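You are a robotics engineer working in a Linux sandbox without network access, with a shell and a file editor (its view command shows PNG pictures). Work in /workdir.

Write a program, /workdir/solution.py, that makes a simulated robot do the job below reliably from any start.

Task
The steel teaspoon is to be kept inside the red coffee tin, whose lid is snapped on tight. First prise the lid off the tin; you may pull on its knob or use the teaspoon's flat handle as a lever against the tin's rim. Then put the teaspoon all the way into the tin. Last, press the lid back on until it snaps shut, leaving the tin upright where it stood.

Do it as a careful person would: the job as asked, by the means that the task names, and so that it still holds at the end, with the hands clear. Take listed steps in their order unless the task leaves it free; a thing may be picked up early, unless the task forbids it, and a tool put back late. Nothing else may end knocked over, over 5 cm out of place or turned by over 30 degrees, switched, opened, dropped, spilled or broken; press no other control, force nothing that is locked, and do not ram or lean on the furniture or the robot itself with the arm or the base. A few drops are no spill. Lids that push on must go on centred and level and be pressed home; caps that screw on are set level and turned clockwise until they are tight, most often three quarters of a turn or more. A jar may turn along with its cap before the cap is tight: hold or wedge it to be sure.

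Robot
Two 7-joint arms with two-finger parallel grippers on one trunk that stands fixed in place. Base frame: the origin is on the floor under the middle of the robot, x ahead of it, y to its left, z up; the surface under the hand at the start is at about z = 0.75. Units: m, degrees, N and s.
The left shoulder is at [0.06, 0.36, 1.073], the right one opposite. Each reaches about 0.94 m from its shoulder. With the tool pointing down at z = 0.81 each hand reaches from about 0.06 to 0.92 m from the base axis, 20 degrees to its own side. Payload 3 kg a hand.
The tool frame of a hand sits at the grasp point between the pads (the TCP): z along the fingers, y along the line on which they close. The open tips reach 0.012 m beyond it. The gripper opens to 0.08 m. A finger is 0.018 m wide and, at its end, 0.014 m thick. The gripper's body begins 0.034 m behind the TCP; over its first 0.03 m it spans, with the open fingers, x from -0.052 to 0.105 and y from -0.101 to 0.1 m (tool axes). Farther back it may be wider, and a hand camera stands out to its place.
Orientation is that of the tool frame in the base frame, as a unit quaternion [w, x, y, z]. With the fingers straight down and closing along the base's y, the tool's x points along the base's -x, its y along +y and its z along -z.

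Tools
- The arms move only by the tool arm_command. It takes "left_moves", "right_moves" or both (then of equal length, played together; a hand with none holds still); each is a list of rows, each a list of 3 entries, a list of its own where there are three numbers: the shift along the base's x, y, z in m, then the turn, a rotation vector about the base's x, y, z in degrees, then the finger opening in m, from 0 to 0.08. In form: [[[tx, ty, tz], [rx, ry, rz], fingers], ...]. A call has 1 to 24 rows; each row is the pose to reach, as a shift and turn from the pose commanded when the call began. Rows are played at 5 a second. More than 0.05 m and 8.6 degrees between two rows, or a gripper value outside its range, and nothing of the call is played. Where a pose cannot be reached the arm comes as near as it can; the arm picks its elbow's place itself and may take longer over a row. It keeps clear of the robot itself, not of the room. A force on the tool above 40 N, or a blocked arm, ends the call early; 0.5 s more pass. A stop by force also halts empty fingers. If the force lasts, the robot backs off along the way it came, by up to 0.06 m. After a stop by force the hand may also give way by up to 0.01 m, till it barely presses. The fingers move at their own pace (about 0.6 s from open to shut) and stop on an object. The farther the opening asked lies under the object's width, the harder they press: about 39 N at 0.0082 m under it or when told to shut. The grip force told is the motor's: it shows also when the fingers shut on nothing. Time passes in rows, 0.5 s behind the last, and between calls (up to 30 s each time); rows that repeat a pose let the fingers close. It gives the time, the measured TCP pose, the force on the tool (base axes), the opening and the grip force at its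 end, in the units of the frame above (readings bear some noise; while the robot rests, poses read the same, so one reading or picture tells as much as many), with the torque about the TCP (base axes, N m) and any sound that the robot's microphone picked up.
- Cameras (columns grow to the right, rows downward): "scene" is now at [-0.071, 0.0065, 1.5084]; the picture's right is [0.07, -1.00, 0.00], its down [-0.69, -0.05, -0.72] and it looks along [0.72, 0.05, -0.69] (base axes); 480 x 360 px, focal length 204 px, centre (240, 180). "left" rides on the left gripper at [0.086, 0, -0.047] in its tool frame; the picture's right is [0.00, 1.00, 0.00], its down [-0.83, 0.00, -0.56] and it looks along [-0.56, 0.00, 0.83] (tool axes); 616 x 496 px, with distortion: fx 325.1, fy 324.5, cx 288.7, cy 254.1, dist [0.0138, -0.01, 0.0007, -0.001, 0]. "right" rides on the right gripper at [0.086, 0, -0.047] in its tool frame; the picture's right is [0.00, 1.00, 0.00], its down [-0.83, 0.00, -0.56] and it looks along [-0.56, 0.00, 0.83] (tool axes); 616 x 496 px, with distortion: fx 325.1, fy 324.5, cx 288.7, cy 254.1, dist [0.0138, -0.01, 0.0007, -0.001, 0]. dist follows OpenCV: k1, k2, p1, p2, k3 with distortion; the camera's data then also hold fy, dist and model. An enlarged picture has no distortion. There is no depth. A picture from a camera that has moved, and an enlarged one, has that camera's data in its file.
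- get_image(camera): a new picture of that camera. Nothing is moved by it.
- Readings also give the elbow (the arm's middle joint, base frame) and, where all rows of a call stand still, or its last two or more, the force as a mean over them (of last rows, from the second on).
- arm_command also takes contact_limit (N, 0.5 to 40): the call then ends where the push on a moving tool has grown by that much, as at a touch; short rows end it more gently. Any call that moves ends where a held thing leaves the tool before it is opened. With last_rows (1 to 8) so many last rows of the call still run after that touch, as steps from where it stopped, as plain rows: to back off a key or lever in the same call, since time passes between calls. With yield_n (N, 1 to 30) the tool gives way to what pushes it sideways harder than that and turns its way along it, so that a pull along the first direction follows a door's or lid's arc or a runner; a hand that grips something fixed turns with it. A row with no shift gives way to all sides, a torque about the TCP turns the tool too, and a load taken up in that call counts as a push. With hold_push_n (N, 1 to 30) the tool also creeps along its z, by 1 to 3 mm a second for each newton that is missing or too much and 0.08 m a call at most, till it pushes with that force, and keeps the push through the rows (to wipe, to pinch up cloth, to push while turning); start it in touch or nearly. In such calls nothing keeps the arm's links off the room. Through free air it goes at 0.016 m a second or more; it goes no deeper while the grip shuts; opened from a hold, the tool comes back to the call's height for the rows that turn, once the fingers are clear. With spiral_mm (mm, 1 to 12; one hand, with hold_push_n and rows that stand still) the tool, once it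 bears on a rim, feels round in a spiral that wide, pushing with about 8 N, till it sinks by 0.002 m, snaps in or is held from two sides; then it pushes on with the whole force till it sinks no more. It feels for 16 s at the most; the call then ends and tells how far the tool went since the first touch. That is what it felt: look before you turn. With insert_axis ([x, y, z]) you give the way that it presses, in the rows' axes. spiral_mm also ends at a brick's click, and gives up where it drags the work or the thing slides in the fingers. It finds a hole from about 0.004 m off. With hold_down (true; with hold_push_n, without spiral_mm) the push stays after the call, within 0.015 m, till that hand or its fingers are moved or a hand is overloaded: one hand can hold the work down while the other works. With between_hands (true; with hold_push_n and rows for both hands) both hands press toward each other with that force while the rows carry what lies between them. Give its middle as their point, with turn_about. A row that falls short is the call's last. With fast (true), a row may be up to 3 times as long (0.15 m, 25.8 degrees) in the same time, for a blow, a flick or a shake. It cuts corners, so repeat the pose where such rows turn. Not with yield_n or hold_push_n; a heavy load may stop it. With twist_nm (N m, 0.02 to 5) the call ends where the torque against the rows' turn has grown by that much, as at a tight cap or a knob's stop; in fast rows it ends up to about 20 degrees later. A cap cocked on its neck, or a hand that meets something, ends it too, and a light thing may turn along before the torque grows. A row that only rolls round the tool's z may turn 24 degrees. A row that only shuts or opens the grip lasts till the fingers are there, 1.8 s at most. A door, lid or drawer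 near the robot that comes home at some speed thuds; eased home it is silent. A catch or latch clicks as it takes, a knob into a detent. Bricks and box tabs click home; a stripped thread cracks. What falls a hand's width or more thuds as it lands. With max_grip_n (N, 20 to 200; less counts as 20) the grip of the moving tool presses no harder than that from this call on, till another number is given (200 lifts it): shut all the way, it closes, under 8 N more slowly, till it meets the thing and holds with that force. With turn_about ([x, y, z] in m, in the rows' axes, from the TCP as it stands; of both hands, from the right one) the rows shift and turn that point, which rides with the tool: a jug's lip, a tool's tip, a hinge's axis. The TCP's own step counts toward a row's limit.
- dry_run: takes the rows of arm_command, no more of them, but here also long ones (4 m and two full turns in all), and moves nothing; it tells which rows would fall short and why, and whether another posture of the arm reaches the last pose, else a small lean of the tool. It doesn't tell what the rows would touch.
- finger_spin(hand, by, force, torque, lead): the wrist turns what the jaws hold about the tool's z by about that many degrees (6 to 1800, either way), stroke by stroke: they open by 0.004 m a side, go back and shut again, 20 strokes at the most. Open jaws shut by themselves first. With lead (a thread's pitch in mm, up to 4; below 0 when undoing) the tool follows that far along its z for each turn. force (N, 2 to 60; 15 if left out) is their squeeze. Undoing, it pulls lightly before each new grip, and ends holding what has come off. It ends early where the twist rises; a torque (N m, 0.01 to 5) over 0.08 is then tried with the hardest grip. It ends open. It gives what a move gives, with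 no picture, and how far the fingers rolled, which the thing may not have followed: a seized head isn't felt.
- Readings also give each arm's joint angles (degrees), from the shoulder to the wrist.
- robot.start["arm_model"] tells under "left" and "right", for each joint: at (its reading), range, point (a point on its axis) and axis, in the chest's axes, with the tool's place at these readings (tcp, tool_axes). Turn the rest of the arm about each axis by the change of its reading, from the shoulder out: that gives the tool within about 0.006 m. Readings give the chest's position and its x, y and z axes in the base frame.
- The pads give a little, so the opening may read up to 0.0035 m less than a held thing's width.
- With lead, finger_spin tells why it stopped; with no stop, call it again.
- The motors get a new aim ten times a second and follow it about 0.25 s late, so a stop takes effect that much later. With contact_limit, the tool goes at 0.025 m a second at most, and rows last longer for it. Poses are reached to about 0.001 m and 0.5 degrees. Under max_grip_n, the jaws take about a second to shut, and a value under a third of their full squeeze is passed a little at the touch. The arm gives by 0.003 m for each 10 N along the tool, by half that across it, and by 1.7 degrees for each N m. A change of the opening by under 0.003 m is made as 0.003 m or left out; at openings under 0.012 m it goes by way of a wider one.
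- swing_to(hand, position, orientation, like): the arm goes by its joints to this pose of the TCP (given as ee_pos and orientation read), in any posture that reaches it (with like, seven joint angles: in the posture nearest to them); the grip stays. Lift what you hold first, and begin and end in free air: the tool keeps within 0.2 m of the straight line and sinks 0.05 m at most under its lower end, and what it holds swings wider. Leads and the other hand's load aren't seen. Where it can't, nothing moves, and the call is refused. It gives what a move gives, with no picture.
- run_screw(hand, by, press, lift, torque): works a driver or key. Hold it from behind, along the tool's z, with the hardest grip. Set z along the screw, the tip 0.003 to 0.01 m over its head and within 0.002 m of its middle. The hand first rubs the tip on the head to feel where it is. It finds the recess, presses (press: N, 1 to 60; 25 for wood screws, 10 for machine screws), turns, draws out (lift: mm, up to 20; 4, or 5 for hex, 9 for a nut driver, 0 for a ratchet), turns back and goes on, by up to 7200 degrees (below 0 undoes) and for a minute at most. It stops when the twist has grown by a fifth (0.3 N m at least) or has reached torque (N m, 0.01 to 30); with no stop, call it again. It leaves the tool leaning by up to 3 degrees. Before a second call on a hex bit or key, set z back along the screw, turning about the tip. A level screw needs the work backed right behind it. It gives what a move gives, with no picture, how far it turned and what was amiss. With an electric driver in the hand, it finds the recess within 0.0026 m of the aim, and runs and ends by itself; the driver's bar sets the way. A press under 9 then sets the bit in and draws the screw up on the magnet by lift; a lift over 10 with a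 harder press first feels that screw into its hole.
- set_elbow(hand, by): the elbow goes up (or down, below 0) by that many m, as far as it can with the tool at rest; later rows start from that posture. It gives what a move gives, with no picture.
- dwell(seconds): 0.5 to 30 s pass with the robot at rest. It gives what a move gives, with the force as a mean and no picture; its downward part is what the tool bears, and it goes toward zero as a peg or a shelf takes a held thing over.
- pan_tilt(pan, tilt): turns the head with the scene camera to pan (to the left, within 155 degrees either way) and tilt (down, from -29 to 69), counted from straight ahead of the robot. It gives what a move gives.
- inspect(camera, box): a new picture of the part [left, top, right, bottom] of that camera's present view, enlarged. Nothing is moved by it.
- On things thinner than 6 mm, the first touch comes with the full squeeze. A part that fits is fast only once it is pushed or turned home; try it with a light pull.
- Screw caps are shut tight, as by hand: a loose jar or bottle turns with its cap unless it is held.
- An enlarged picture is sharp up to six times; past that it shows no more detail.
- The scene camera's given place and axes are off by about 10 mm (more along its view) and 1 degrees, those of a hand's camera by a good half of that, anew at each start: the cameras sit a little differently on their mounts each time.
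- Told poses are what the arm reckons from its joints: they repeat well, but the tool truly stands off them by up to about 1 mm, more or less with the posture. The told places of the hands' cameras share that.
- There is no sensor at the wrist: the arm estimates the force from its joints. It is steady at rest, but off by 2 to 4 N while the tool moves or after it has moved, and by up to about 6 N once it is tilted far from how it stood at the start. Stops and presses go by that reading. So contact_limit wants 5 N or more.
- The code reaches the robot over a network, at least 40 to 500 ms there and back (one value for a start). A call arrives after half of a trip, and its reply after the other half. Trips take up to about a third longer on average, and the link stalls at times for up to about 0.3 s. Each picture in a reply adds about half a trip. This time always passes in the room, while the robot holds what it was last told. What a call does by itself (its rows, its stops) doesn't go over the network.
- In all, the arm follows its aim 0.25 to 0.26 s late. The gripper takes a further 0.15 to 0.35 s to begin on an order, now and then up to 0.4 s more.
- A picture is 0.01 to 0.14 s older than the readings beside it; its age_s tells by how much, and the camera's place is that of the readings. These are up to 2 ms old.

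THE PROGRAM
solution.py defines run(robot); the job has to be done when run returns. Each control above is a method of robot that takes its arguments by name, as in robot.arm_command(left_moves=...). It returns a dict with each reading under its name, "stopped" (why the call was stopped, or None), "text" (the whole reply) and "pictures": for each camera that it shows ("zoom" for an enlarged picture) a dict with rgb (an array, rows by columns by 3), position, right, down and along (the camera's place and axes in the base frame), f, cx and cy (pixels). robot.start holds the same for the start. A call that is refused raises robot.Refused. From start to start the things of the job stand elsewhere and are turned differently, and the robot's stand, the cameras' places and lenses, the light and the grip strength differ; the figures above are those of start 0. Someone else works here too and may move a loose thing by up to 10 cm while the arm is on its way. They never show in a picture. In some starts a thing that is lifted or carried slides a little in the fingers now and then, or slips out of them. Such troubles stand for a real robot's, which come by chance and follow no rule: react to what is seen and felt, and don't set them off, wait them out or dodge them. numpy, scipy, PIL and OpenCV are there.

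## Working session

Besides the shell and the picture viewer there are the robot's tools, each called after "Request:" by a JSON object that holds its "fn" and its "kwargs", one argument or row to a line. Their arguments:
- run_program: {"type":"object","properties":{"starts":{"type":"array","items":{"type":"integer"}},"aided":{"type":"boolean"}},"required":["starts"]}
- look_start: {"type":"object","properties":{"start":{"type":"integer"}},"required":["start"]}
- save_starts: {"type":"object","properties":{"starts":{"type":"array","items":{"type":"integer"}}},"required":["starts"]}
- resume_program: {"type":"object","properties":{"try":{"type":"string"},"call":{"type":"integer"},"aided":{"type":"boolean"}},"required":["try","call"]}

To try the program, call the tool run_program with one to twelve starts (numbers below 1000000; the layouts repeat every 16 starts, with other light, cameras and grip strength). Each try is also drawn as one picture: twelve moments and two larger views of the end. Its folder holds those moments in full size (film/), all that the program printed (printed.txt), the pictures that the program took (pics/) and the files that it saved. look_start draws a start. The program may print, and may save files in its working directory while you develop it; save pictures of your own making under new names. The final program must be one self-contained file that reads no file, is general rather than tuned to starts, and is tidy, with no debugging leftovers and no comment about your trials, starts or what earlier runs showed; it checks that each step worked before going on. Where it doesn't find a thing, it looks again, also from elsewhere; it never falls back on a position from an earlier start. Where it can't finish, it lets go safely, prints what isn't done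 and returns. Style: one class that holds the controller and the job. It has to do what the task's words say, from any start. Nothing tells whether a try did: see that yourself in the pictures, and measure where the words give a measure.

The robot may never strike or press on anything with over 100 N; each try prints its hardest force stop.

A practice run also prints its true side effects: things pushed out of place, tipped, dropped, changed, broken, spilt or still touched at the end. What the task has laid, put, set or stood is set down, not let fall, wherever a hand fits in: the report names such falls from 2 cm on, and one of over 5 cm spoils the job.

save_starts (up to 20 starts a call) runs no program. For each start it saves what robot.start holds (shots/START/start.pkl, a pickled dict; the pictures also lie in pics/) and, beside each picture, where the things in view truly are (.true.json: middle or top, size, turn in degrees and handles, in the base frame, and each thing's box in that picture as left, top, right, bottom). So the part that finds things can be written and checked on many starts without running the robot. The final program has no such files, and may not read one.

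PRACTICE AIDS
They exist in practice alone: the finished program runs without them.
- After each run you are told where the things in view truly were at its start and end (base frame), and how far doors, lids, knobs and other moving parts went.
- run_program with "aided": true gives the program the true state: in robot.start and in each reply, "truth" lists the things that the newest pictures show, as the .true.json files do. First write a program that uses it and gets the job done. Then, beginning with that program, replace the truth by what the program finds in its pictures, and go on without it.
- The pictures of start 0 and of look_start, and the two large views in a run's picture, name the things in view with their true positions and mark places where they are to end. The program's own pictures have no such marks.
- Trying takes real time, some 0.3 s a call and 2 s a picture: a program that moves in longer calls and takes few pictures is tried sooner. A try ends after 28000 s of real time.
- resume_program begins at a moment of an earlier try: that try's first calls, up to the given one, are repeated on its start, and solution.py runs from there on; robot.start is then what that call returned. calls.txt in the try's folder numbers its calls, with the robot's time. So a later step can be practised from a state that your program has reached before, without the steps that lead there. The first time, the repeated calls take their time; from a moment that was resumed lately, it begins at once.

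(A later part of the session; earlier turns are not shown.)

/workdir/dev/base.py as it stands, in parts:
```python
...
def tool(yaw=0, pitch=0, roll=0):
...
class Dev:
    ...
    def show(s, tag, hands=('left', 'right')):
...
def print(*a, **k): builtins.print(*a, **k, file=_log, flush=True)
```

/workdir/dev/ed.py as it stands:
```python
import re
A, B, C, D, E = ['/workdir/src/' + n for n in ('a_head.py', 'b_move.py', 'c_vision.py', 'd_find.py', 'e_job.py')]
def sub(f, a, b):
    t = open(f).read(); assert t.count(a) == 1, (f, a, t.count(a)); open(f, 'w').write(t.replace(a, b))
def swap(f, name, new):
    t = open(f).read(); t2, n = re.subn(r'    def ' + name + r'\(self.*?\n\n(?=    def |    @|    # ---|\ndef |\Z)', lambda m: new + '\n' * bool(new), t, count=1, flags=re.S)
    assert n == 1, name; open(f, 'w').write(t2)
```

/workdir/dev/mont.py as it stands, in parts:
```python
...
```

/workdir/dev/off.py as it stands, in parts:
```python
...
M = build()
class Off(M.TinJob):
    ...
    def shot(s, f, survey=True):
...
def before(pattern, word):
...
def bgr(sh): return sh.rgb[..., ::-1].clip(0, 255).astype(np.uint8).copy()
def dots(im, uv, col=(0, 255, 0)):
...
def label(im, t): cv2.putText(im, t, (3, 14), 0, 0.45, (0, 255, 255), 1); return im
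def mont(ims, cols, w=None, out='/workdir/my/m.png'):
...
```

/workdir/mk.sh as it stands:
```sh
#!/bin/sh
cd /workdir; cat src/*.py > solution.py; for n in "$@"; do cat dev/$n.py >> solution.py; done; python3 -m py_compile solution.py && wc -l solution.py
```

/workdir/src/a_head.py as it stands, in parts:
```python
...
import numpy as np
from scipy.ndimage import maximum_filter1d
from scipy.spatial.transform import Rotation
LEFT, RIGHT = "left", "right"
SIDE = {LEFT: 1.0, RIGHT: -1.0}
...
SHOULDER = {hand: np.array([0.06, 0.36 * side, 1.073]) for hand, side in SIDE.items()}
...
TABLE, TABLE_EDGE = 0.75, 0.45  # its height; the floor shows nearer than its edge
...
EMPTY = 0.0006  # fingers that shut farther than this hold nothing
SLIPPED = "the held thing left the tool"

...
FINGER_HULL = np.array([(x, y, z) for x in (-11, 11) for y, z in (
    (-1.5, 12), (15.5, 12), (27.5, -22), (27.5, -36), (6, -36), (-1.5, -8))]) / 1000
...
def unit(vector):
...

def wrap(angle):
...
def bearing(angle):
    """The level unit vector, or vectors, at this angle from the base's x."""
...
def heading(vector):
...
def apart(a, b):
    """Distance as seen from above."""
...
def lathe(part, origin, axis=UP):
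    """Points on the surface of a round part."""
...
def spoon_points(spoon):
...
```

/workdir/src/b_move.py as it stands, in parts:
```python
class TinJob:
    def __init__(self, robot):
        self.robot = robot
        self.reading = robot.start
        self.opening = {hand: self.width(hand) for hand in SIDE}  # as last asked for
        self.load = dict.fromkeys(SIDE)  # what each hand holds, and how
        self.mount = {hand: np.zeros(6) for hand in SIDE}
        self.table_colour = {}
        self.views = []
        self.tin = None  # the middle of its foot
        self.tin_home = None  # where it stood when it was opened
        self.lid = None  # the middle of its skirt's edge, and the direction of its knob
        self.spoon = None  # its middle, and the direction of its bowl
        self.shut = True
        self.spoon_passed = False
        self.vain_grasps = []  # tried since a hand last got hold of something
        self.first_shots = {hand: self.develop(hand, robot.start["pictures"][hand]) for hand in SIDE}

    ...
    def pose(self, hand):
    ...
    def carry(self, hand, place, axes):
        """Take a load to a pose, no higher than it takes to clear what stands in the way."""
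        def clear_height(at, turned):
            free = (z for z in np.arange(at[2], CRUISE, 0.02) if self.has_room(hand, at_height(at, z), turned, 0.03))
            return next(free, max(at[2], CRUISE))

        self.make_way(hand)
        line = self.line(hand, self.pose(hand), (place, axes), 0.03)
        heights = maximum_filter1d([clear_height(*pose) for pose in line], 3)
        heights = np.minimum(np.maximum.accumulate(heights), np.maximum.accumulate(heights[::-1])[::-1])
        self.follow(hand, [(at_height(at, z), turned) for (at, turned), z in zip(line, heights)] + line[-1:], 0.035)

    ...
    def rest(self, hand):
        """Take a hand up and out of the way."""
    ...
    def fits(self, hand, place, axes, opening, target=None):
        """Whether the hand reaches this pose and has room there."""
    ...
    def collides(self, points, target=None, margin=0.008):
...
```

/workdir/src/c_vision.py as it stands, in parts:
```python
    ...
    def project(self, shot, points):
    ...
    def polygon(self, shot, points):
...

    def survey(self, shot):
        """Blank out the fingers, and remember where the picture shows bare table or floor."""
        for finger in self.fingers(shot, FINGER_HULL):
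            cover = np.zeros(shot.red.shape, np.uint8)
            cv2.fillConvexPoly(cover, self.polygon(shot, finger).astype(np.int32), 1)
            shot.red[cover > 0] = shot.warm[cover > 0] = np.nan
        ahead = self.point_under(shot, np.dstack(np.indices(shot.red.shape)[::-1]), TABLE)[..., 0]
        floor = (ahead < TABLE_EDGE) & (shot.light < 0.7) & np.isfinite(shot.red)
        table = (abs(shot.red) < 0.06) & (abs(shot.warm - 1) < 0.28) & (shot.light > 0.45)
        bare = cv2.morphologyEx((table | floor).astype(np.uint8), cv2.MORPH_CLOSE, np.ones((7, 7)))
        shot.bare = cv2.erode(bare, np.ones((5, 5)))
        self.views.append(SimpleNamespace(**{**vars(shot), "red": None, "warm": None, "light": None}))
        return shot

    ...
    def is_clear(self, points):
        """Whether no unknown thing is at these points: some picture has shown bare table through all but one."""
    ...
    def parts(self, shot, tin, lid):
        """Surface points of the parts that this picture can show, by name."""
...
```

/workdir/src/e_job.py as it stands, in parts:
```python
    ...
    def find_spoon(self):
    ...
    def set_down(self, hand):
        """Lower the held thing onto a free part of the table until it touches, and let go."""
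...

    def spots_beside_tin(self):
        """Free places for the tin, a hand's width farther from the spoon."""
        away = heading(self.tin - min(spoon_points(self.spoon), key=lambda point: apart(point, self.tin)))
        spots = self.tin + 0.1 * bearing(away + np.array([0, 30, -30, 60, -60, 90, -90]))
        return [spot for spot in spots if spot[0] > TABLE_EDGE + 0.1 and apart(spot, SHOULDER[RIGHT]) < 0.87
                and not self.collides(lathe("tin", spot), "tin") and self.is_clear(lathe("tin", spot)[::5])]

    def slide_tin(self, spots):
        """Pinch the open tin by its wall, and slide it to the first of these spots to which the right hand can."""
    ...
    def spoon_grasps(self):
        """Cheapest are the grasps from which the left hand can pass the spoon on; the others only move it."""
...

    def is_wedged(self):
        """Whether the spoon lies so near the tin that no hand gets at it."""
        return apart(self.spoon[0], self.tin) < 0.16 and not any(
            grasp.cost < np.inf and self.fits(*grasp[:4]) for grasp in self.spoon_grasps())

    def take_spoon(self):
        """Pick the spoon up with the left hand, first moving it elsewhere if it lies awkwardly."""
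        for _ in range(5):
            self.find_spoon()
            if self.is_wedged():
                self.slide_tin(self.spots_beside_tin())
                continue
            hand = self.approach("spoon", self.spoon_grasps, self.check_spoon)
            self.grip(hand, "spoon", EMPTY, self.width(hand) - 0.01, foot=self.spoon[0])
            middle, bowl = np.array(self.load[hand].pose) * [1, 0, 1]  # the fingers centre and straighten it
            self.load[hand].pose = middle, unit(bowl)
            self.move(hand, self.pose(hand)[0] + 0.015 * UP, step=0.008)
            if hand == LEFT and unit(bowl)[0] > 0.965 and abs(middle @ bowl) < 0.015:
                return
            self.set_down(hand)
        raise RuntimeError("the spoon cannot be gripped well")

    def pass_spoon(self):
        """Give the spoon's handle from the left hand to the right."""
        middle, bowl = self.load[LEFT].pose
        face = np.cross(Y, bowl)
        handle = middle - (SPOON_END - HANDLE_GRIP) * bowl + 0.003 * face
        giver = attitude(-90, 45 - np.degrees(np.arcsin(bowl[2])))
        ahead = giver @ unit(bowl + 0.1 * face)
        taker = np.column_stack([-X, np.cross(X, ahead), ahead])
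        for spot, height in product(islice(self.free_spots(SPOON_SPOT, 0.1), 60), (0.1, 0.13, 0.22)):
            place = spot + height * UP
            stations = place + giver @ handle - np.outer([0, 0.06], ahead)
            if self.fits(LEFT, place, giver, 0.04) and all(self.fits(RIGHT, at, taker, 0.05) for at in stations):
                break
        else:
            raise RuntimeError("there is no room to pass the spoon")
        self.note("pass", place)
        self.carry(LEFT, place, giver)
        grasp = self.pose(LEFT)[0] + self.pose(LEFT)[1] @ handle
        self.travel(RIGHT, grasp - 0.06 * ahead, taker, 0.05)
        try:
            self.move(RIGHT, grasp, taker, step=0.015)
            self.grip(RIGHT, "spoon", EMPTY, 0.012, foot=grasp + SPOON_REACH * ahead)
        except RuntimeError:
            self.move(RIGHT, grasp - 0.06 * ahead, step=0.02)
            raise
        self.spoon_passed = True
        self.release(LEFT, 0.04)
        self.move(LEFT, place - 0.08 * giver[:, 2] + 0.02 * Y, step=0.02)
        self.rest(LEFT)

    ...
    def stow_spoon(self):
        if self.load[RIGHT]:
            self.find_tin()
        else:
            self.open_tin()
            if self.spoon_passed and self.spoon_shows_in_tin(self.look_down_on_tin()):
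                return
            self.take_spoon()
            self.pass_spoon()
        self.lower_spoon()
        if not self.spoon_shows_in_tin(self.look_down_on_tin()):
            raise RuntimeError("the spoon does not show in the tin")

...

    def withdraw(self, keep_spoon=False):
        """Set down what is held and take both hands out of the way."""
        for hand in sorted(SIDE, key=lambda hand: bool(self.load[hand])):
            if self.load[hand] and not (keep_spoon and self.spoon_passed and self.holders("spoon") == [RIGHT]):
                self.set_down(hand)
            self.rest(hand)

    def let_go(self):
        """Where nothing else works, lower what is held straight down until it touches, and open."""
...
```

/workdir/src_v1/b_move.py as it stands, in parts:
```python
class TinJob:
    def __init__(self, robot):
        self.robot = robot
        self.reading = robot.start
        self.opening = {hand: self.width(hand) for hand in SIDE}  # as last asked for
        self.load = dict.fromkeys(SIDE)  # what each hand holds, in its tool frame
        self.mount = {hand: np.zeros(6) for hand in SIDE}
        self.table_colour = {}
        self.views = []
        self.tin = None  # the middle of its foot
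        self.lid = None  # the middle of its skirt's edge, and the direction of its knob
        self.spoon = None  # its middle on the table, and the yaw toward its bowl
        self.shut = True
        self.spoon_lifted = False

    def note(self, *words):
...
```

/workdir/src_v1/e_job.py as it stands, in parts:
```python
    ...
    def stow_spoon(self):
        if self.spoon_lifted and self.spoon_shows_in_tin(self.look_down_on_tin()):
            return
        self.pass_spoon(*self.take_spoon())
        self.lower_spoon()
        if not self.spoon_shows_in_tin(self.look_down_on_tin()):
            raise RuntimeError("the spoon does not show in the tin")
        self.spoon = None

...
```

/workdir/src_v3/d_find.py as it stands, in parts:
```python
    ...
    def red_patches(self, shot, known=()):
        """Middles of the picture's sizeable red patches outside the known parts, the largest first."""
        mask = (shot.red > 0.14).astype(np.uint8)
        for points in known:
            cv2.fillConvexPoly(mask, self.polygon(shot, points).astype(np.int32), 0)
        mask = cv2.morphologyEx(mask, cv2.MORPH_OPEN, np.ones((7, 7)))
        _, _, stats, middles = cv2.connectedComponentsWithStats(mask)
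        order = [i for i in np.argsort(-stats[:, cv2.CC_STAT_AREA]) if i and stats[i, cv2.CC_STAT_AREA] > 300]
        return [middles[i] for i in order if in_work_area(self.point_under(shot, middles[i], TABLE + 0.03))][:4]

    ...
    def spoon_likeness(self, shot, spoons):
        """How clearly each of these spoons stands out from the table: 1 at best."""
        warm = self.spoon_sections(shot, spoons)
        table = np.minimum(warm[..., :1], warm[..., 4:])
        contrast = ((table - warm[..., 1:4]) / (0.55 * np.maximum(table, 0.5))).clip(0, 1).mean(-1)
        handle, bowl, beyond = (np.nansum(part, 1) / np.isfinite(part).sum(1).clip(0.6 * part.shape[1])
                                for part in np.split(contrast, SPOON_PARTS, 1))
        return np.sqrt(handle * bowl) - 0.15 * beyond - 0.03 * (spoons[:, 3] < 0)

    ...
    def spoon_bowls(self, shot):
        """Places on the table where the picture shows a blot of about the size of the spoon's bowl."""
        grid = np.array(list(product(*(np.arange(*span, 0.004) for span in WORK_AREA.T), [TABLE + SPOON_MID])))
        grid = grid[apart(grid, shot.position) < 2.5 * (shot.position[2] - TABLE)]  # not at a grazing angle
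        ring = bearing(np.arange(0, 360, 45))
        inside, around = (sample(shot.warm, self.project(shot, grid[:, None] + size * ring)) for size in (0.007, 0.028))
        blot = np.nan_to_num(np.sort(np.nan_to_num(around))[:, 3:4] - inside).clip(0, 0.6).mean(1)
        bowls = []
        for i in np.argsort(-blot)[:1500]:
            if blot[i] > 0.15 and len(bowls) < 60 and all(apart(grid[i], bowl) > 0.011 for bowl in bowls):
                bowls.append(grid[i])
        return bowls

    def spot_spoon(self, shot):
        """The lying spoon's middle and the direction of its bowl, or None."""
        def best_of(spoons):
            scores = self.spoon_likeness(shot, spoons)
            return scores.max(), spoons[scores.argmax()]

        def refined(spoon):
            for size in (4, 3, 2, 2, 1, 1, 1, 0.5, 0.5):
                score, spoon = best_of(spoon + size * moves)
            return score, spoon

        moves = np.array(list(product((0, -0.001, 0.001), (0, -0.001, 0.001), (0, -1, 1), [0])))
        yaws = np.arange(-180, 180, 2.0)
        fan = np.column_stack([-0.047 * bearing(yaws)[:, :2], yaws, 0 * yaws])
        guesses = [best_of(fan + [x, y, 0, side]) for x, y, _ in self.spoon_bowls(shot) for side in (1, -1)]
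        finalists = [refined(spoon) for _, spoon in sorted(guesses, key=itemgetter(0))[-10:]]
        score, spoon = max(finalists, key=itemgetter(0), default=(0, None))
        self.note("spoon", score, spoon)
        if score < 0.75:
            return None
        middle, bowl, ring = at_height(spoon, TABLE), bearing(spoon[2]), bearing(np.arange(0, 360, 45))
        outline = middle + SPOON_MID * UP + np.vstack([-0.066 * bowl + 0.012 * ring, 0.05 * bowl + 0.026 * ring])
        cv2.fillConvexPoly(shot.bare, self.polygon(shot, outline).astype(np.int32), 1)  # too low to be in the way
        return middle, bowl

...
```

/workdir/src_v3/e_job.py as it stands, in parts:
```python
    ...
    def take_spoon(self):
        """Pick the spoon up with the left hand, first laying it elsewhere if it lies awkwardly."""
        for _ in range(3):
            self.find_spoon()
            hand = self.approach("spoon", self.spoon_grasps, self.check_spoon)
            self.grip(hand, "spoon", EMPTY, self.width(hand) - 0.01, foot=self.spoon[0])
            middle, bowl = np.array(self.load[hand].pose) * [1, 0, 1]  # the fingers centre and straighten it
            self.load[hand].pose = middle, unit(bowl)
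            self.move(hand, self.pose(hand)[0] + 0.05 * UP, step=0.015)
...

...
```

View /workdir/my/m.png

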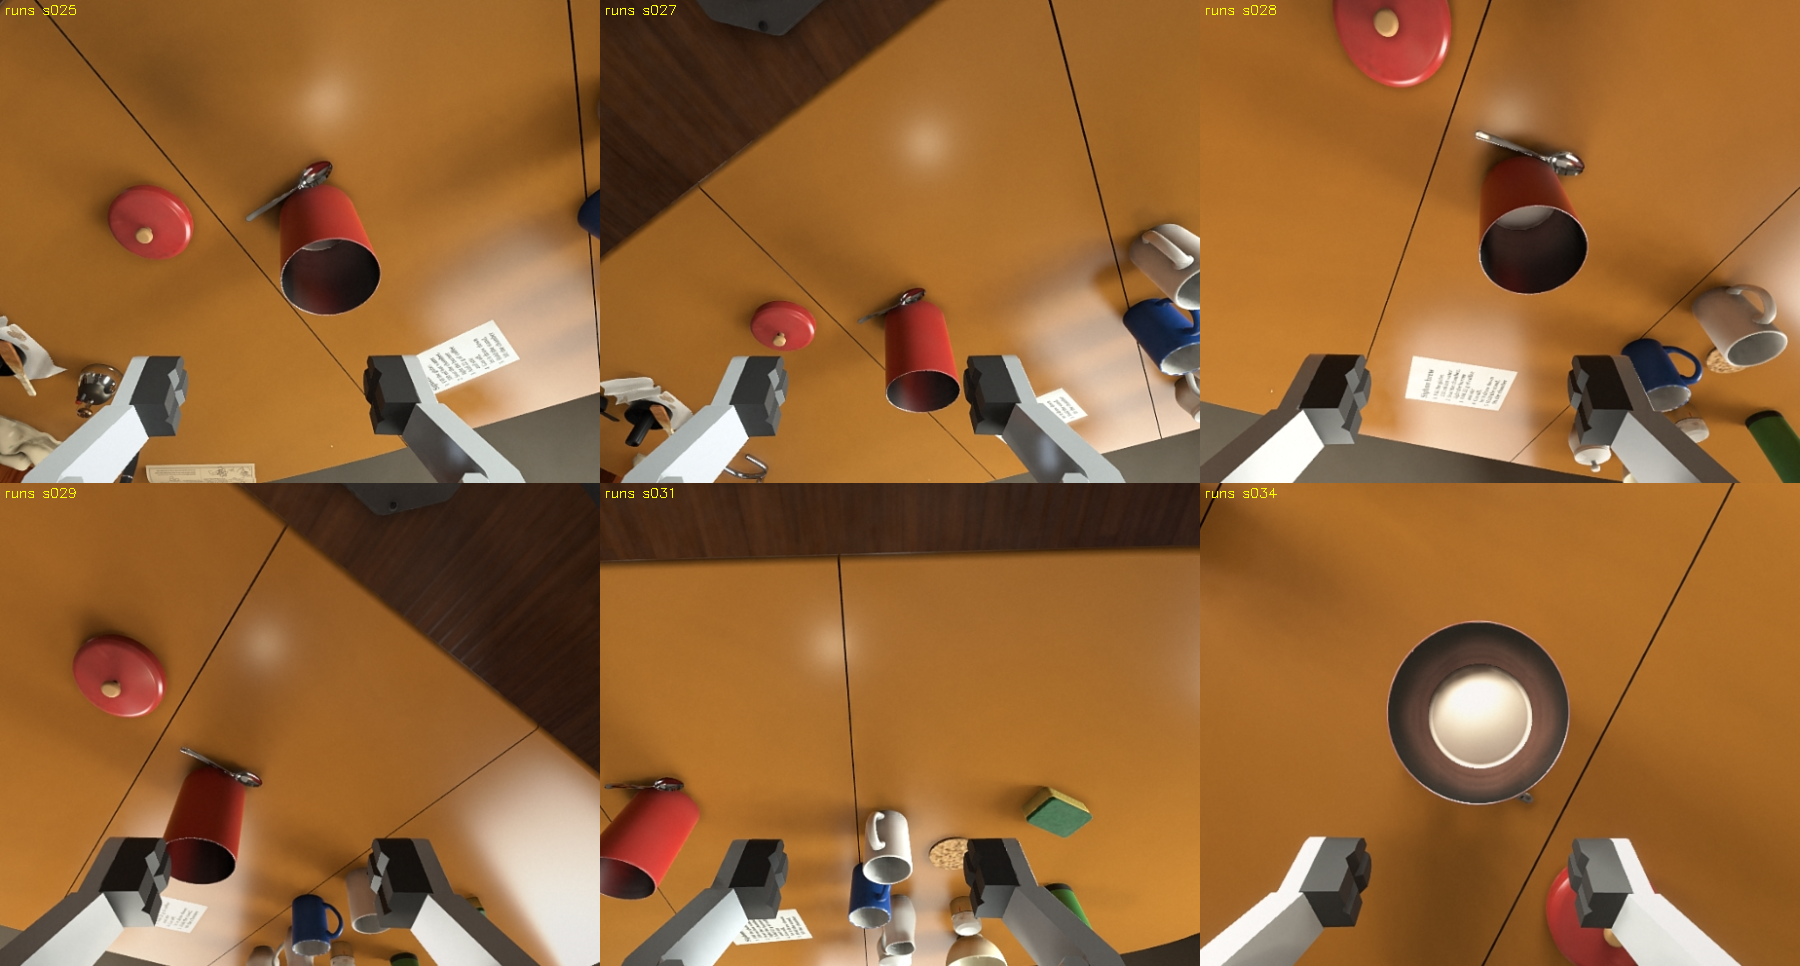

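```bash
cd /workdir/dev && cat > e10.py <<'E'
from ed import *
sub(C, '''    def survey(self, shot):
        """Blank out the fingers, and remember where the picture shows bare table or floor."""
        for finger in self.fingers(shot, FINGER_HULL):
            cover = np.zeros(shot.red.shape, np.uint8)
            cv2.fillConvexPoly(cover, self.polygon(shot, finger).astype(np.int32), 1)
            shot.red[cover > 0] = shot.warm[cover > 0] = np.nan
''', '''    def cover(self, shot, shapes):
        """A mask of the pixels on which these convex shapes show."""
        mask = np.zeros(shot.red.shape, np.uint8)
        for points in shapes:
            cv2.fillConvexPoly(mask, self.polygon(shot, points).astype(np.int32), 1)
        return mask > 0

    def survey(self, shot):
        """Blank out the fingers, and remember where the picture shows bare table or floor."""
        fingers = self.cover(shot, self.fingers(shot, FINGER_HULL))
        shot.red[fingers] = shot.warm[fingers] = np.nan
''')
sub(D, '''        mask = (shot.red > 0.14).astype(np.uint8)
        for points in known:
            cv2.fillConvexPoly(mask, self.polygon(shot, points).astype(np.int32), 0)
        mask = cv2.morphologyEx(mask, cv2.MORPH_OPEN, np.ones((7, 7)))
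''', '''        mask = (shot.red > 0.14) & ~self.cover(shot, known)
        mask = cv2.morphologyEx(mask.astype(np.uint8), cv2.MORPH_OPEN, np.ones((7, 7)))
''')
sub(D, "table = np.minimum(warm[..., :1], warm[..., 4:])", "table = np.fmin(warm[..., :1], warm[..., 4:])")
sub(D, '''        moves = np.array(list(product((0, -0.001, 0.001)''', '''        shot.warm[self.cover(shot, self.parts(shot, self.tin, self.lid).values()) & (shot.red > 0.05)] = np.nan
        moves = np.array(list(product((0, -0.001, 0.001)''')
sub(D, '''        cv2.fillConvexPoly(shot.bare, self.polygon(shot, outline).astype(np.int32), 1)  # too low to be in the way
''', '''        shot.bare[self.cover(shot, [outline])] = 1  # it lies too low to be in the way
''')
sub(D, "blot = np.nan_to_num(np.sort(np.nan_to_num(around))[:, 3:4] - inside)", "blot = np.nan_to_num(np.sort(np.nan_to_num(around))[:, 4:5] - inside)")
E
python3 e10.py && cat > t20.py <<'E'
from off import *
J = Off(); good = []; bad = []
fs = sum((before(p, 'spoon') for p in sys.argv[2:]), [])[::int(sys.argv[1])]
for f in fs:
    try: sh = J.shot(f)
    except Exception as e: continue
    T = sh.truth['teaspoon']; t = np.array(T['centre'])
    J.spoon = None; J.noted = None
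    r = J.spot_spoon(sh); _, sc, s = J.noted
    if s is None: continue
    err = np.hypot(*(s[:2] - t[:2])); dy = abs(M.wrap(s[2] - T['yaw']))
    ratio = M.apart(np.r_[s[:2], 0], sh.position) / (sh.position[2] - .75)
    row = (round(sc, 2), f.split('/')[-2][1:] + f[-8:-4], round(err * 1000), round(dy), 'z%.2f' % sh.tool[0][2], 'ratio %.1f' % ratio, s[:2].round(3), 'tin %s' % (J.tin is not None and M.apart(t, J.tin).round(3)))
    (good if err < 0.013 and dy < 10 else bad).append(row)
print(len(good), 'good; lowest'); [print(*r) for r in sorted(good, key=lambda r: r[0])[:14]]
print(len(bad), 'bad; highest'); [print(*r) for r in sorted(bad, key=lambda r: -r[0])[:14]]
E
time python3 t20.py 1 '032*' '030*'
```

```text
142 good; lowest
0.45 30_start40s004 11 2 z1.12 ratio 1.6 [0.753 0.192] tin False
0.68 32_start45s055 8 1 z1.09 ratio 1.4 [ 0.706 -0.048] tin 0.06
0.72 32_start45s103 10 3 z1.09 ratio 1.4 [ 0.704 -0.051] tin 0.06
0.72 30_start42s010 7 4 z1.09 ratio 0.3 [0.562 0.035] tin 0.32
0.74 32_start46s024 1 1 z1.09 ratio 0.8 [0.703 0.348] tin 0.372
0.75 32_start45s031 7 0 z1.09 ratio 1.4 [ 0.707 -0.047] tin 0.06
0.75 32_start45s043 11 2 z1.09 ratio 1.4 [ 0.705 -0.052] tin 0.06
0.76 32_start45s079 6 0 z1.09 ratio 1.4 [ 0.706 -0.047] tin 0.06
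0.77 32_start45s091 8 1 z1.09 ratio 1.4 [ 0.706 -0.049] tin 0.06
0.78 30_start16s023 3 2 z1.09 ratio 0.5 [0.55  0.005] tin 0.298
0.78 30_start44s027 1 5 z1.09 ratio 0.3 [0.488 0.318] tin 0.512
0.79 32_start46s010 1 2 z1.09 ratio 0.4 [0.698 0.17 ] tin 0.185
0.81 30_start46s010 1 2 z1.09 ratio 0.4 [0.697 0.17 ] tin 0.185
0.82 30_start44s030 2 2 z1.09 ratio 0.4 [0.622 0.097] tin 0.273
122 bad; highest
0.99 30_start45s004 454 52 z1.12 ratio 2.2 [1.011 0.324] tin False
0.96 30_start42s004 25 2 z1.12 ratio 1.0 [0.564 0.017] tin False
0.94 32_start46s016 195 136 z0.84 ratio 2.3 [0.638 0.231] tin 0.094
0.92 30_start37s056 731 49 z1.09 ratio 2.5 [ 0.947 -0.603] tin 0.691
0.92 30_start43s004 582 96 z1.12 ratio 2.2 [1.015 0.328] tin False
0.91 32_start43s004 577 95 z1.12 ratio 2.2 [1.011 0.324] tin False
0.91 30_start37s004 14 2 z1.12 ratio 1.1 [0.556 0.058] tin False
0.9 30_start37s068 728 50 z1.09 ratio 2.5 [ 0.947 -0.598] tin 0.692
0.9 30_start37s092 731 49 z1.09 ratio 2.5 [ 0.948 -0.603] tin 0.692
0.9 30_start47s004 661 122 z1.12 ratio 2.4 [1.098 0.372] tin False
0.87 30_start37s080 727 50 z1.09 ratio 2.5 [ 0.946 -0.597] tin 0.691
0.83 30_start37s104 730 50 z1.09 ratio 2.5 [ 0.948 -0.598] tin 0.691
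0.83 30_start43s010 930 3 z1.09 ratio 2.5 [ 1.068 -0.7  ] tin 0.212
0.82 30_start37s020 733 49 z1.09 ratio 2.5 [ 0.949 -0.607] tin 0.691
real	1m51.522s
user	1m44.465s
sys	0m5.809s
```

```bash
cd /workdir/dev && cat > e11.py <<'E'
from ed import *
sub(D, "table = np.fmin(warm[..., :1], warm[..., 4:])", "table = np.minimum(warm[..., :1], warm[..., 4:])\n        warm[warm > HIDDEN / 10] = np.nan")
sub(D, "& (shot.red > 0.05)] = np.nan", "& (shot.red > 0.05)] = HIDDEN")
sub(D, "np.sort(np.nan_to_num(around))[:, 4:5]", "np.sort(np.nan_to_num(around))[:, 3:4]")
sub(D, "< 2.5 * (shot.position[2] - TABLE)]", "< 1.7 * (shot.position[2] - TABLE)]")
sub(A, 'SLIPPED = ', 'HIDDEN = 20.0  # the warmth given to pixels in which the tin or the lid hides the table\nSLIPPED = ')
E
python3 e11.py && time python3 t20.py 1 '032*' '030*'
```

```text
144 good; lowest
0.44 30_start40s004 9 4 z1.12 ratio 1.6 [0.756 0.192] tin False
0.46 32_start45s070 12 3 z0.98 ratio 0.2 [ 0.699 -0.052] tin 0.06
0.49 32_start45s082 10 8 z0.98 ratio 0.2 [ 0.694 -0.043] tin 0.06
0.67 32_start45s055 7 1 z1.09 ratio 1.4 [ 0.706 -0.048] tin 0.06
0.72 32_start45s067 8 3 z1.09 ratio 1.4 [ 0.704 -0.049] tin 0.06
0.74 32_start45s043 11 2 z1.09 ratio 1.4 [ 0.705 -0.052] tin 0.06
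0.74 32_start46s024 1 1 z1.09 ratio 0.8 [0.703 0.348] tin 0.372
0.75 32_start45s031 7 1 z1.09 ratio 1.4 [ 0.707 -0.047] tin 0.06
0.75 32_start45s079 6 0 z1.09 ratio 1.4 [ 0.706 -0.046] tin 0.06
0.78 32_start45s091 10 2 z1.09 ratio 1.4 [ 0.705 -0.05 ] tin 0.06
0.78 30_start44s027 1 5 z1.09 ratio 0.3 [0.488 0.318] tin 0.512
0.79 32_start46s010 1 2 z1.09 ratio 0.4 [0.698 0.17 ] tin 0.185
0.81 30_start46s010 1 1 z1.09 ratio 0.4 [0.697 0.17 ] tin 0.185
0.82 30_start44s030 2 2 z1.09 ratio 0.4 [0.622 0.097] tin 0.273
120 bad; highest
0.97 30_start42s004 26 2 z1.12 ratio 1.0 [0.566 0.016] tin False
0.8 30_start16s023 415 98 z1.09 ratio 1.4 [ 0.962 -0.018] tin 0.298
0.76 32_start45s032 3 176 z1.09 ratio 0.8 [ 0.702 -0.039] tin 0.06
0.76 32_start45s044 2 176 z1.09 ratio 0.8 [ 0.702 -0.041] tin 0.06
0.74 32_start45s080 2 176 z1.09 ratio 0.8 [ 0.702 -0.042] tin 0.06
0.74 32_start45s104 2 176 z1.09 ratio 0.8 [ 0.702 -0.041] tin 0.06
0.73 32_start45s056 4 179 z1.09 ratio 0.8 [ 0.704 -0.045] tin 0.06
0.73 32_start45s092 1 176 z1.09 ratio 0.8 [ 0.703 -0.042] tin 0.06
0.72 32_start45s068 4 176 z1.09 ratio 0.8 [ 0.702 -0.038] tin 0.06
0.7 30_start42s010 628 100 z1.09 ratio 1.4 [1.079 0.395] tin 0.32
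0.68 32_start45s103 16 4 z1.09 ratio 1.4 [ 0.703 -0.057] tin 0.06
0.66 32_start45s102 493 98 z1.09 ratio 0.9 [1.01  0.346] tin 0.06
0.64 32_start45s030 492 98 z1.09 ratio 0.9 [1.009 0.346] tin 0.06
0.63 32_start45s042 492 98 z1.09 ratio 0.9 [1.009 0.346] tin 0.06
real	1m39.248s
user	1m33.233s
sys	0m4.929s
```

```bash
cd /workdir && python3 dev/mont.py my/m.png 3 616 runs/030_start42/s010.png runs/032_start46/s024.png runs/030_start16/s023.png runs/030_start44/s027.png runs/032_start46/s010.png runs/032_start46/s016.png
```

```text
(no output)
```

View /workdir/my/m.png

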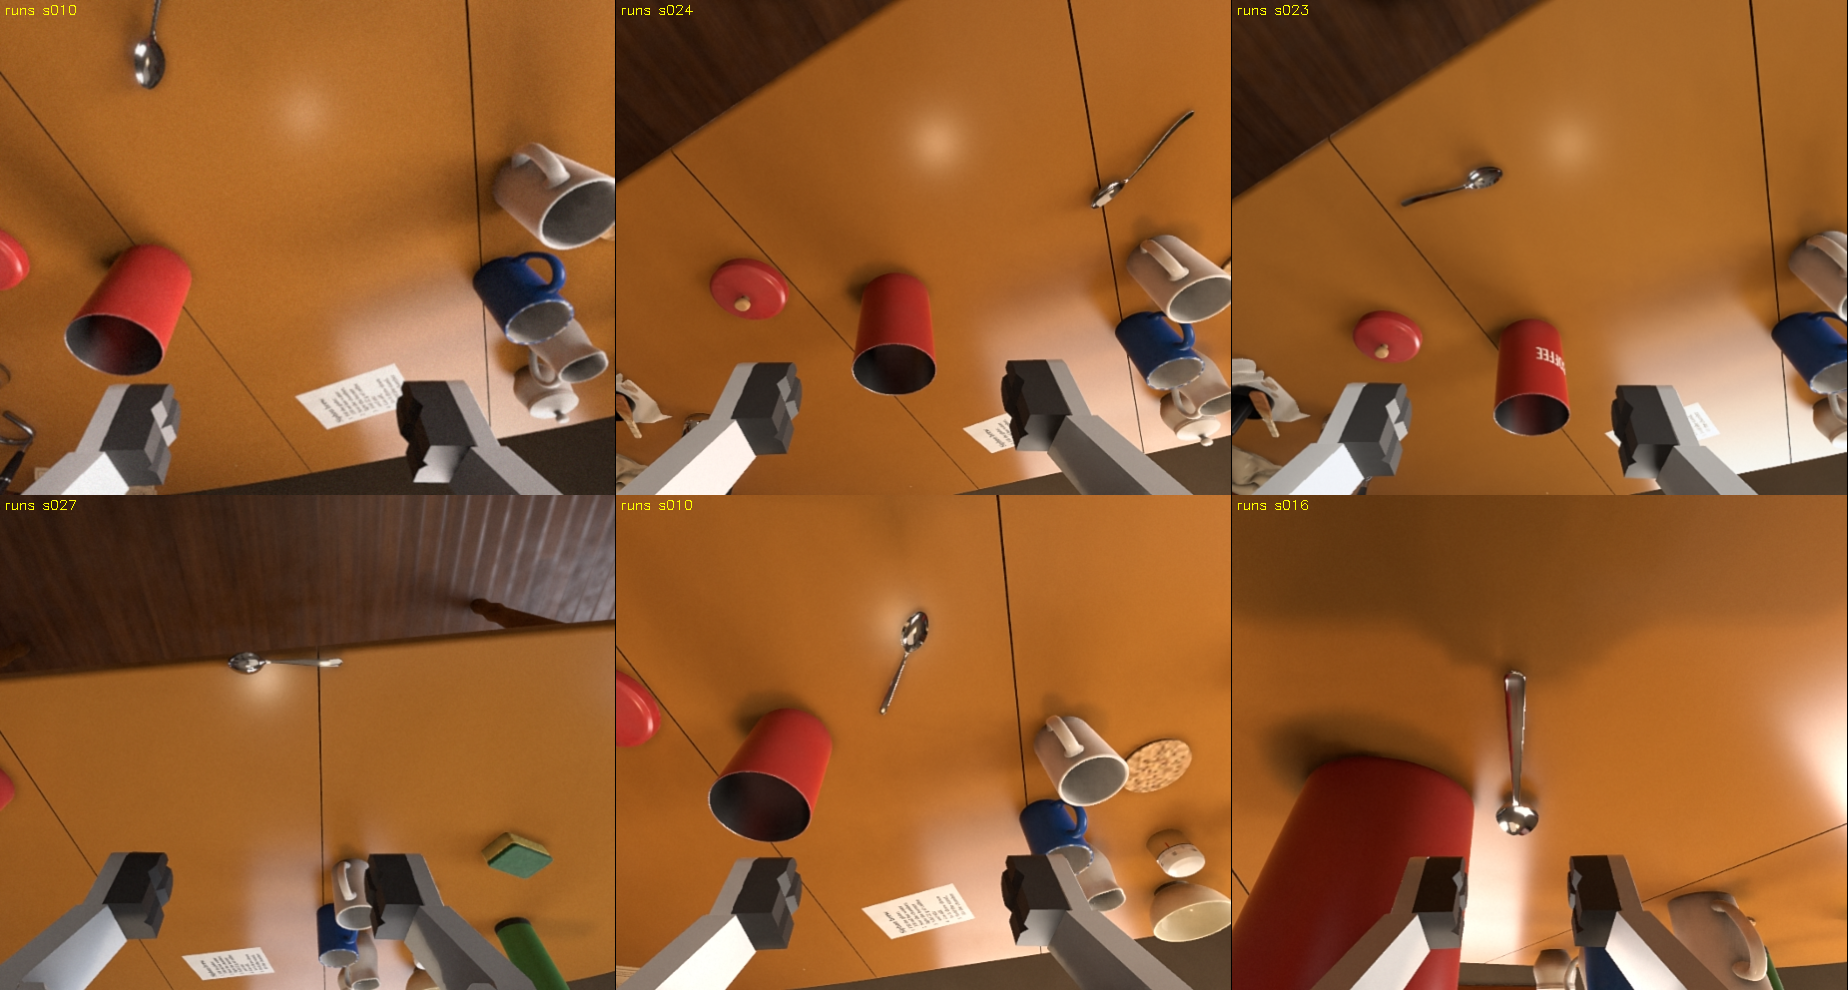

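```bash
cd /workdir/dev && python3 - <<'E'
from ed import *
sub(D, ".values()) & (shot.red > 0.05)] = HIDDEN", ".values())] = HIDDEN")
E
time python3 t20.py 1 '032*' '030*' '031_start4[356]' '021*'
```

```text
284 good; lowest
0.44 30_start40s004 9 4 z1.12 ratio 1.6 [0.756 0.192] tin False
0.56 32_start45s079 6 0 z1.09 ratio 1.4 [ 0.706 -0.047] tin 0.06
0.58 32_start45s055 11 2 z1.09 ratio 1.4 [ 0.705 -0.051] tin 0.06
0.59 32_start45s067 8 2 z1.09 ratio 1.4 [ 0.705 -0.049] tin 0.06
0.6 32_start45s103 5 4 z1.09 ratio 1.4 [ 0.704 -0.046] tin 0.06
0.62 32_start45s031 10 3 z1.09 ratio 1.4 [ 0.705 -0.051] tin 0.06
0.74 32_start46s024 1 1 z1.09 ratio 0.8 [0.703 0.348] tin 0.372
0.75 21_start36s010 4 2 z1.09 ratio 0.4 [0.592 0.083] tin 0.277
0.78 30_start44s027 1 5 z1.09 ratio 0.3 [0.488 0.318] tin 0.512
0.79 32_start45s063 10 2 z1.09 ratio 1.0 [ 0.703 -0.051] tin 0.06
0.79 32_start46s010 1 2 z1.09 ratio 0.4 [0.698 0.17 ] tin 0.185
0.8 31_start46s010 1 2 z1.09 ratio 0.4 [0.698 0.171] tin 0.186
0.81 30_start46s010 1 1 z1.09 ratio 0.4 [0.697 0.17 ] tin 0.185
0.82 32_start45s051 6 2 z1.09 ratio 1.0 [ 0.703 -0.047] tin 0.06
137 bad; highest
0.99 21_start27s011 13 0 z0.84 ratio 0.4 [0.494 0.054] tin 0.243
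0.97 30_start42s004 26 2 z1.12 ratio 1.0 [0.566 0.016] tin False
0.91 21_start29s004 18 1 z1.12 ratio 1.1 [0.629 0.056] tin False
0.79 30_start16s023 416 99 z1.09 ratio 1.4 [ 0.963 -0.017] tin 0.298
0.76 32_start45s032 3 176 z1.09 ratio 0.8 [ 0.702 -0.039] tin 0.06
0.76 32_start45s044 2 176 z1.09 ratio 0.8 [ 0.702 -0.041] tin 0.06
0.74 32_start45s080 2 176 z1.09 ratio 0.8 [ 0.702 -0.042] tin 0.06
0.74 32_start45s104 2 176 z1.09 ratio 0.8 [ 0.702 -0.041] tin 0.06
0.73 32_start45s056 4 179 z1.09 ratio 0.8 [ 0.704 -0.045] tin 0.06
0.73 32_start45s092 1 176 z1.09 ratio 0.8 [ 0.703 -0.042] tin 0.06
0.72 32_start45s068 4 176 z1.09 ratio 0.8 [ 0.702 -0.038] tin 0.06
0.7 30_start42s010 628 100 z1.09 ratio 1.4 [1.079 0.395] tin 0.32
0.66 32_start45s102 493 98 z1.09 ratio 0.9 [1.01  0.346] tin 0.06
0.66 30_start44s021 758 74 z1.09 ratio 1.6 [ 0.687 -0.414] tin 0.512
real	2m31.026s
user	2m22.581s
sys	0m7.419s
```

```bash
cd /workdir/dev && cat > t21.py <<'E'
from off import *
J = Off(); ims = []
for f in sys.argv[1:]:
    sh = J.shot('/workdir/runs/' + f + '.png'); J.spot_spoon(sh); _, sc, s = J.noted
    im = bgr(sh); im[sh.warm > 5] //= 2
    P = M.spoon_points((np.r_[s[:2], .757], M.bearing(s[2]))); dots(im, J.project(sh, P)); dots(im, J.project(sh, P[-1:]), (255, 0, 0))
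    w = (np.nan_to_num(sh.warm).clip(0, 1.3) * 190).astype(np.uint8)
    c = J.project(sh, P[4]).astype(int); x0, y0 = np.clip(c - 75, 0, [616 - 150, 496 - 150])
    ims += [label(cv2.resize(i[y0:y0 + 150, x0:x0 + 150], (450, 450), interpolation=cv2.INTER_NEAREST), f'{f} {sc:.2f}') for i in (im, cv2.cvtColor(w, cv2.COLOR_GRAY2BGR))]
mont(ims, 4)
E
python3 t21.py 030_start16/s023 032_start45/s032 021_start36/s010 032_start46/s010
```

```text
(no output)
```

View /workdir/my/m.png

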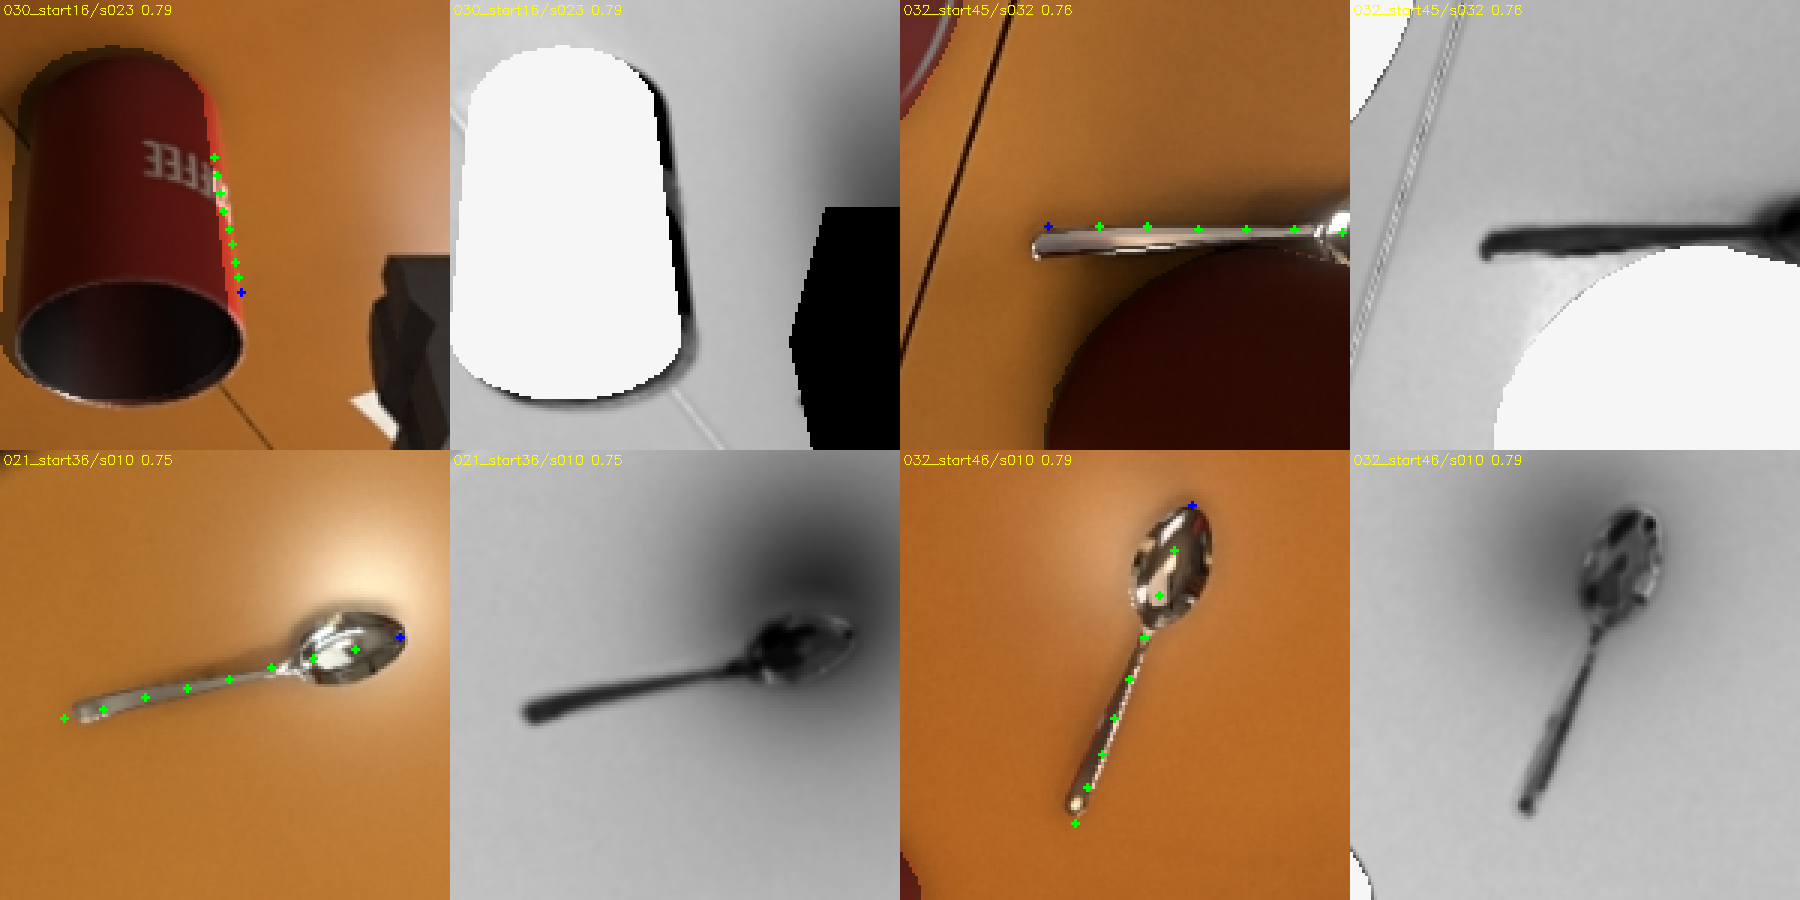

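```bash
cd /workdir/dev && python3 - <<'E'
from ed import *
sub(D, '''        shot.warm[self.cover(shot, self.parts(shot, self.tin, self.lid).values())] = HIDDEN
''', '''        hidden = self.cover(shot, self.parts(shot, self.tin, self.lid).values())
        shot.warm[hidden | (maximum_filter(hidden, 15) & (shot.red > 0.12))] = HIDDEN
''')
sub(A, "from scipy.ndimage import maximum_filter1d", "from scipy.ndimage import maximum_filter")
sub(B, "maximum_filter1d(", "maximum_filter(")
E
time python3 t20.py 1 '032*' '030*' '031_start4[356]' '021*'
```

```text
273 good; lowest
0.44 30_start40s004 9 4 z1.12 ratio 1.6 [0.756 0.192] tin False
0.74 32_start46s024 1 1 z1.09 ratio 0.8 [0.703 0.348] tin 0.372
0.75 21_start36s010 4 2 z1.09 ratio 0.4 [0.592 0.083] tin 0.277
0.78 30_start16s023 3 2 z1.09 ratio 0.5 [0.55  0.005] tin 0.298
0.78 30_start44s027 1 5 z1.09 ratio 0.3 [0.488 0.318] tin 0.512
0.79 32_start46s010 1 2 z1.09 ratio 0.4 [0.698 0.17 ] tin 0.185
0.8 31_start46s010 1 2 z1.09 ratio 0.4 [0.698 0.171] tin 0.186
0.81 30_start46s010 1 1 z1.09 ratio 0.4 [0.697 0.17 ] tin 0.185
0.82 30_start44s030 2 2 z1.09 ratio 0.4 [0.622 0.097] tin 0.273
0.82 21_start36s016 3 2 z1.09 ratio 0.4 [0.559 0.014] tin 0.257
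0.85 32_start45s074 5 0 z1.09 ratio 0.5 [ 0.705 -0.046] tin 0.06
0.85 32_start47s024 2 2 z1.09 ratio 0.4 [0.572 0.092] tin 0.317
0.85 21_start34s010 3 1 z1.09 ratio 0.4 [0.561 0.116] tin 0.243
0.85 21_start37s004 9 2 z1.12 ratio 1.1 [0.557 0.053] tin False
148 bad; highest
0.99 21_start27s011 13 0 z0.84 ratio 0.4 [0.494 0.054] tin 0.243
0.97 30_start42s004 26 2 z1.12 ratio 1.0 [0.566 0.016] tin False
0.91 21_start29s004 18 1 z1.12 ratio 1.1 [0.629 0.056] tin False
0.76 32_start45s032 3 176 z1.09 ratio 0.8 [ 0.702 -0.039] tin 0.06
0.76 32_start45s044 2 176 z1.09 ratio 0.8 [ 0.702 -0.041] tin 0.06
0.74 32_start45s080 2 176 z1.09 ratio 0.8 [ 0.702 -0.042] tin 0.06
0.74 32_start45s104 2 176 z1.09 ratio 0.8 [ 0.702 -0.041] tin 0.06
0.73 32_start45s092 2 176 z1.09 ratio 0.8 [ 0.703 -0.042] tin 0.06
0.72 32_start45s056 5 179 z1.09 ratio 0.8 [ 0.704 -0.046] tin 0.06
0.72 32_start45s068 4 176 z1.09 ratio 0.8 [ 0.702 -0.038] tin 0.06
0.7 30_start42s010 628 100 z1.09 ratio 1.4 [1.079 0.395] tin 0.32
0.66 32_start45s102 493 98 z1.09 ratio 0.9 [1.01  0.346] tin 0.06
0.66 30_start44s021 758 74 z1.09 ratio 1.6 [ 0.687 -0.414] tin 0.512
0.65 21_start27s012 4 178 z0.84 ratio 0.2 [0.445 0.088] tin 0.291
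real	2m15.452s
user	2m7.740s
sys	0m6.507s
```

```bash
cd /workdir/dev && cat > e12.py <<'E'
from ed import *
sub(B, "        self.spoon_passed = False\n", "        self.spoon_lifted = False\n")
sub(E, "        self.spoon_passed = True\n", "")
sub(E, "if self.spoon_passed and self.spoon_shows_in_tin", "if self.spoon_lifted and self.spoon_shows_in_tin")
swap(E, 'withdraw', '''    def withdraw(self, keep_spoon=False):
        """Set down what is held and take both hands out of the way; a passed spoon may be kept."""
        for hand in sorted(SIDE, key=lambda hand: bool(self.load[hand])):
            load = self.load[hand]
            if load and not (keep_spoon and load.name == "spoon" and load.pose[1][2] > 0.9):
                self.set_down(hand)
            self.rest(hand)
''')
swap(E, 'spots_beside_tin', '''    def slide_tin_away(self, point):
        """Slide the tin to a free place, a hand's width farther from this point."""
        spots = self.tin + 0.1 * bearing(heading(self.tin - point) + np.array([0, 30, -30, 60, -60, 90, -90]))
        self.slide_tin(spot for spot in spots if spot[0] > TABLE_EDGE + 0.1 and apart(spot, SHOULDER[RIGHT]) < 0.87
                       and not self.collides(lathe("tin", spot), "tin") and self.is_clear(lathe("tin", spot)[::5]))
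''')
swap(E, 'is_wedged', '''    def free_spoon(self):
        """Find the spoon, sliding the tin aside if that may hide it, or keeps both hands from it."""
        try:
            self.find_spoon()
        except RuntimeError:
            if apart(self.tin, self.tin_home) < 0.03:
                self.slide_tin_away(self.tin + X)
            raise
        if apart(self.spoon[0], self.tin) < 0.16 and not any(
                grasp.cost < np.inf and self.fits(*grasp[:4]) for grasp in self.spoon_grasps()):
            self.slide_tin_away(min(spoon_points(self.spoon), key=lambda point: apart(point, self.tin)))
            self.find_spoon()
''')
sub(E, '''        for _ in range(5):
            self.find_spoon()
            if self.is_wedged():
                self.slide_tin(self.spots_beside_tin())
                continue
''', '''        for _ in range(3):
            self.free_spoon()
''')
sub(E, '''            self.load[hand].pose = middle, unit(bowl)
''', '''            self.load[hand].pose = middle, unit(bowl)
            self.spoon_lifted = True
''')
E
python3 e12.py && cd .. && ./mk.sh wrap beside
```

```text
1302 solution.py
```

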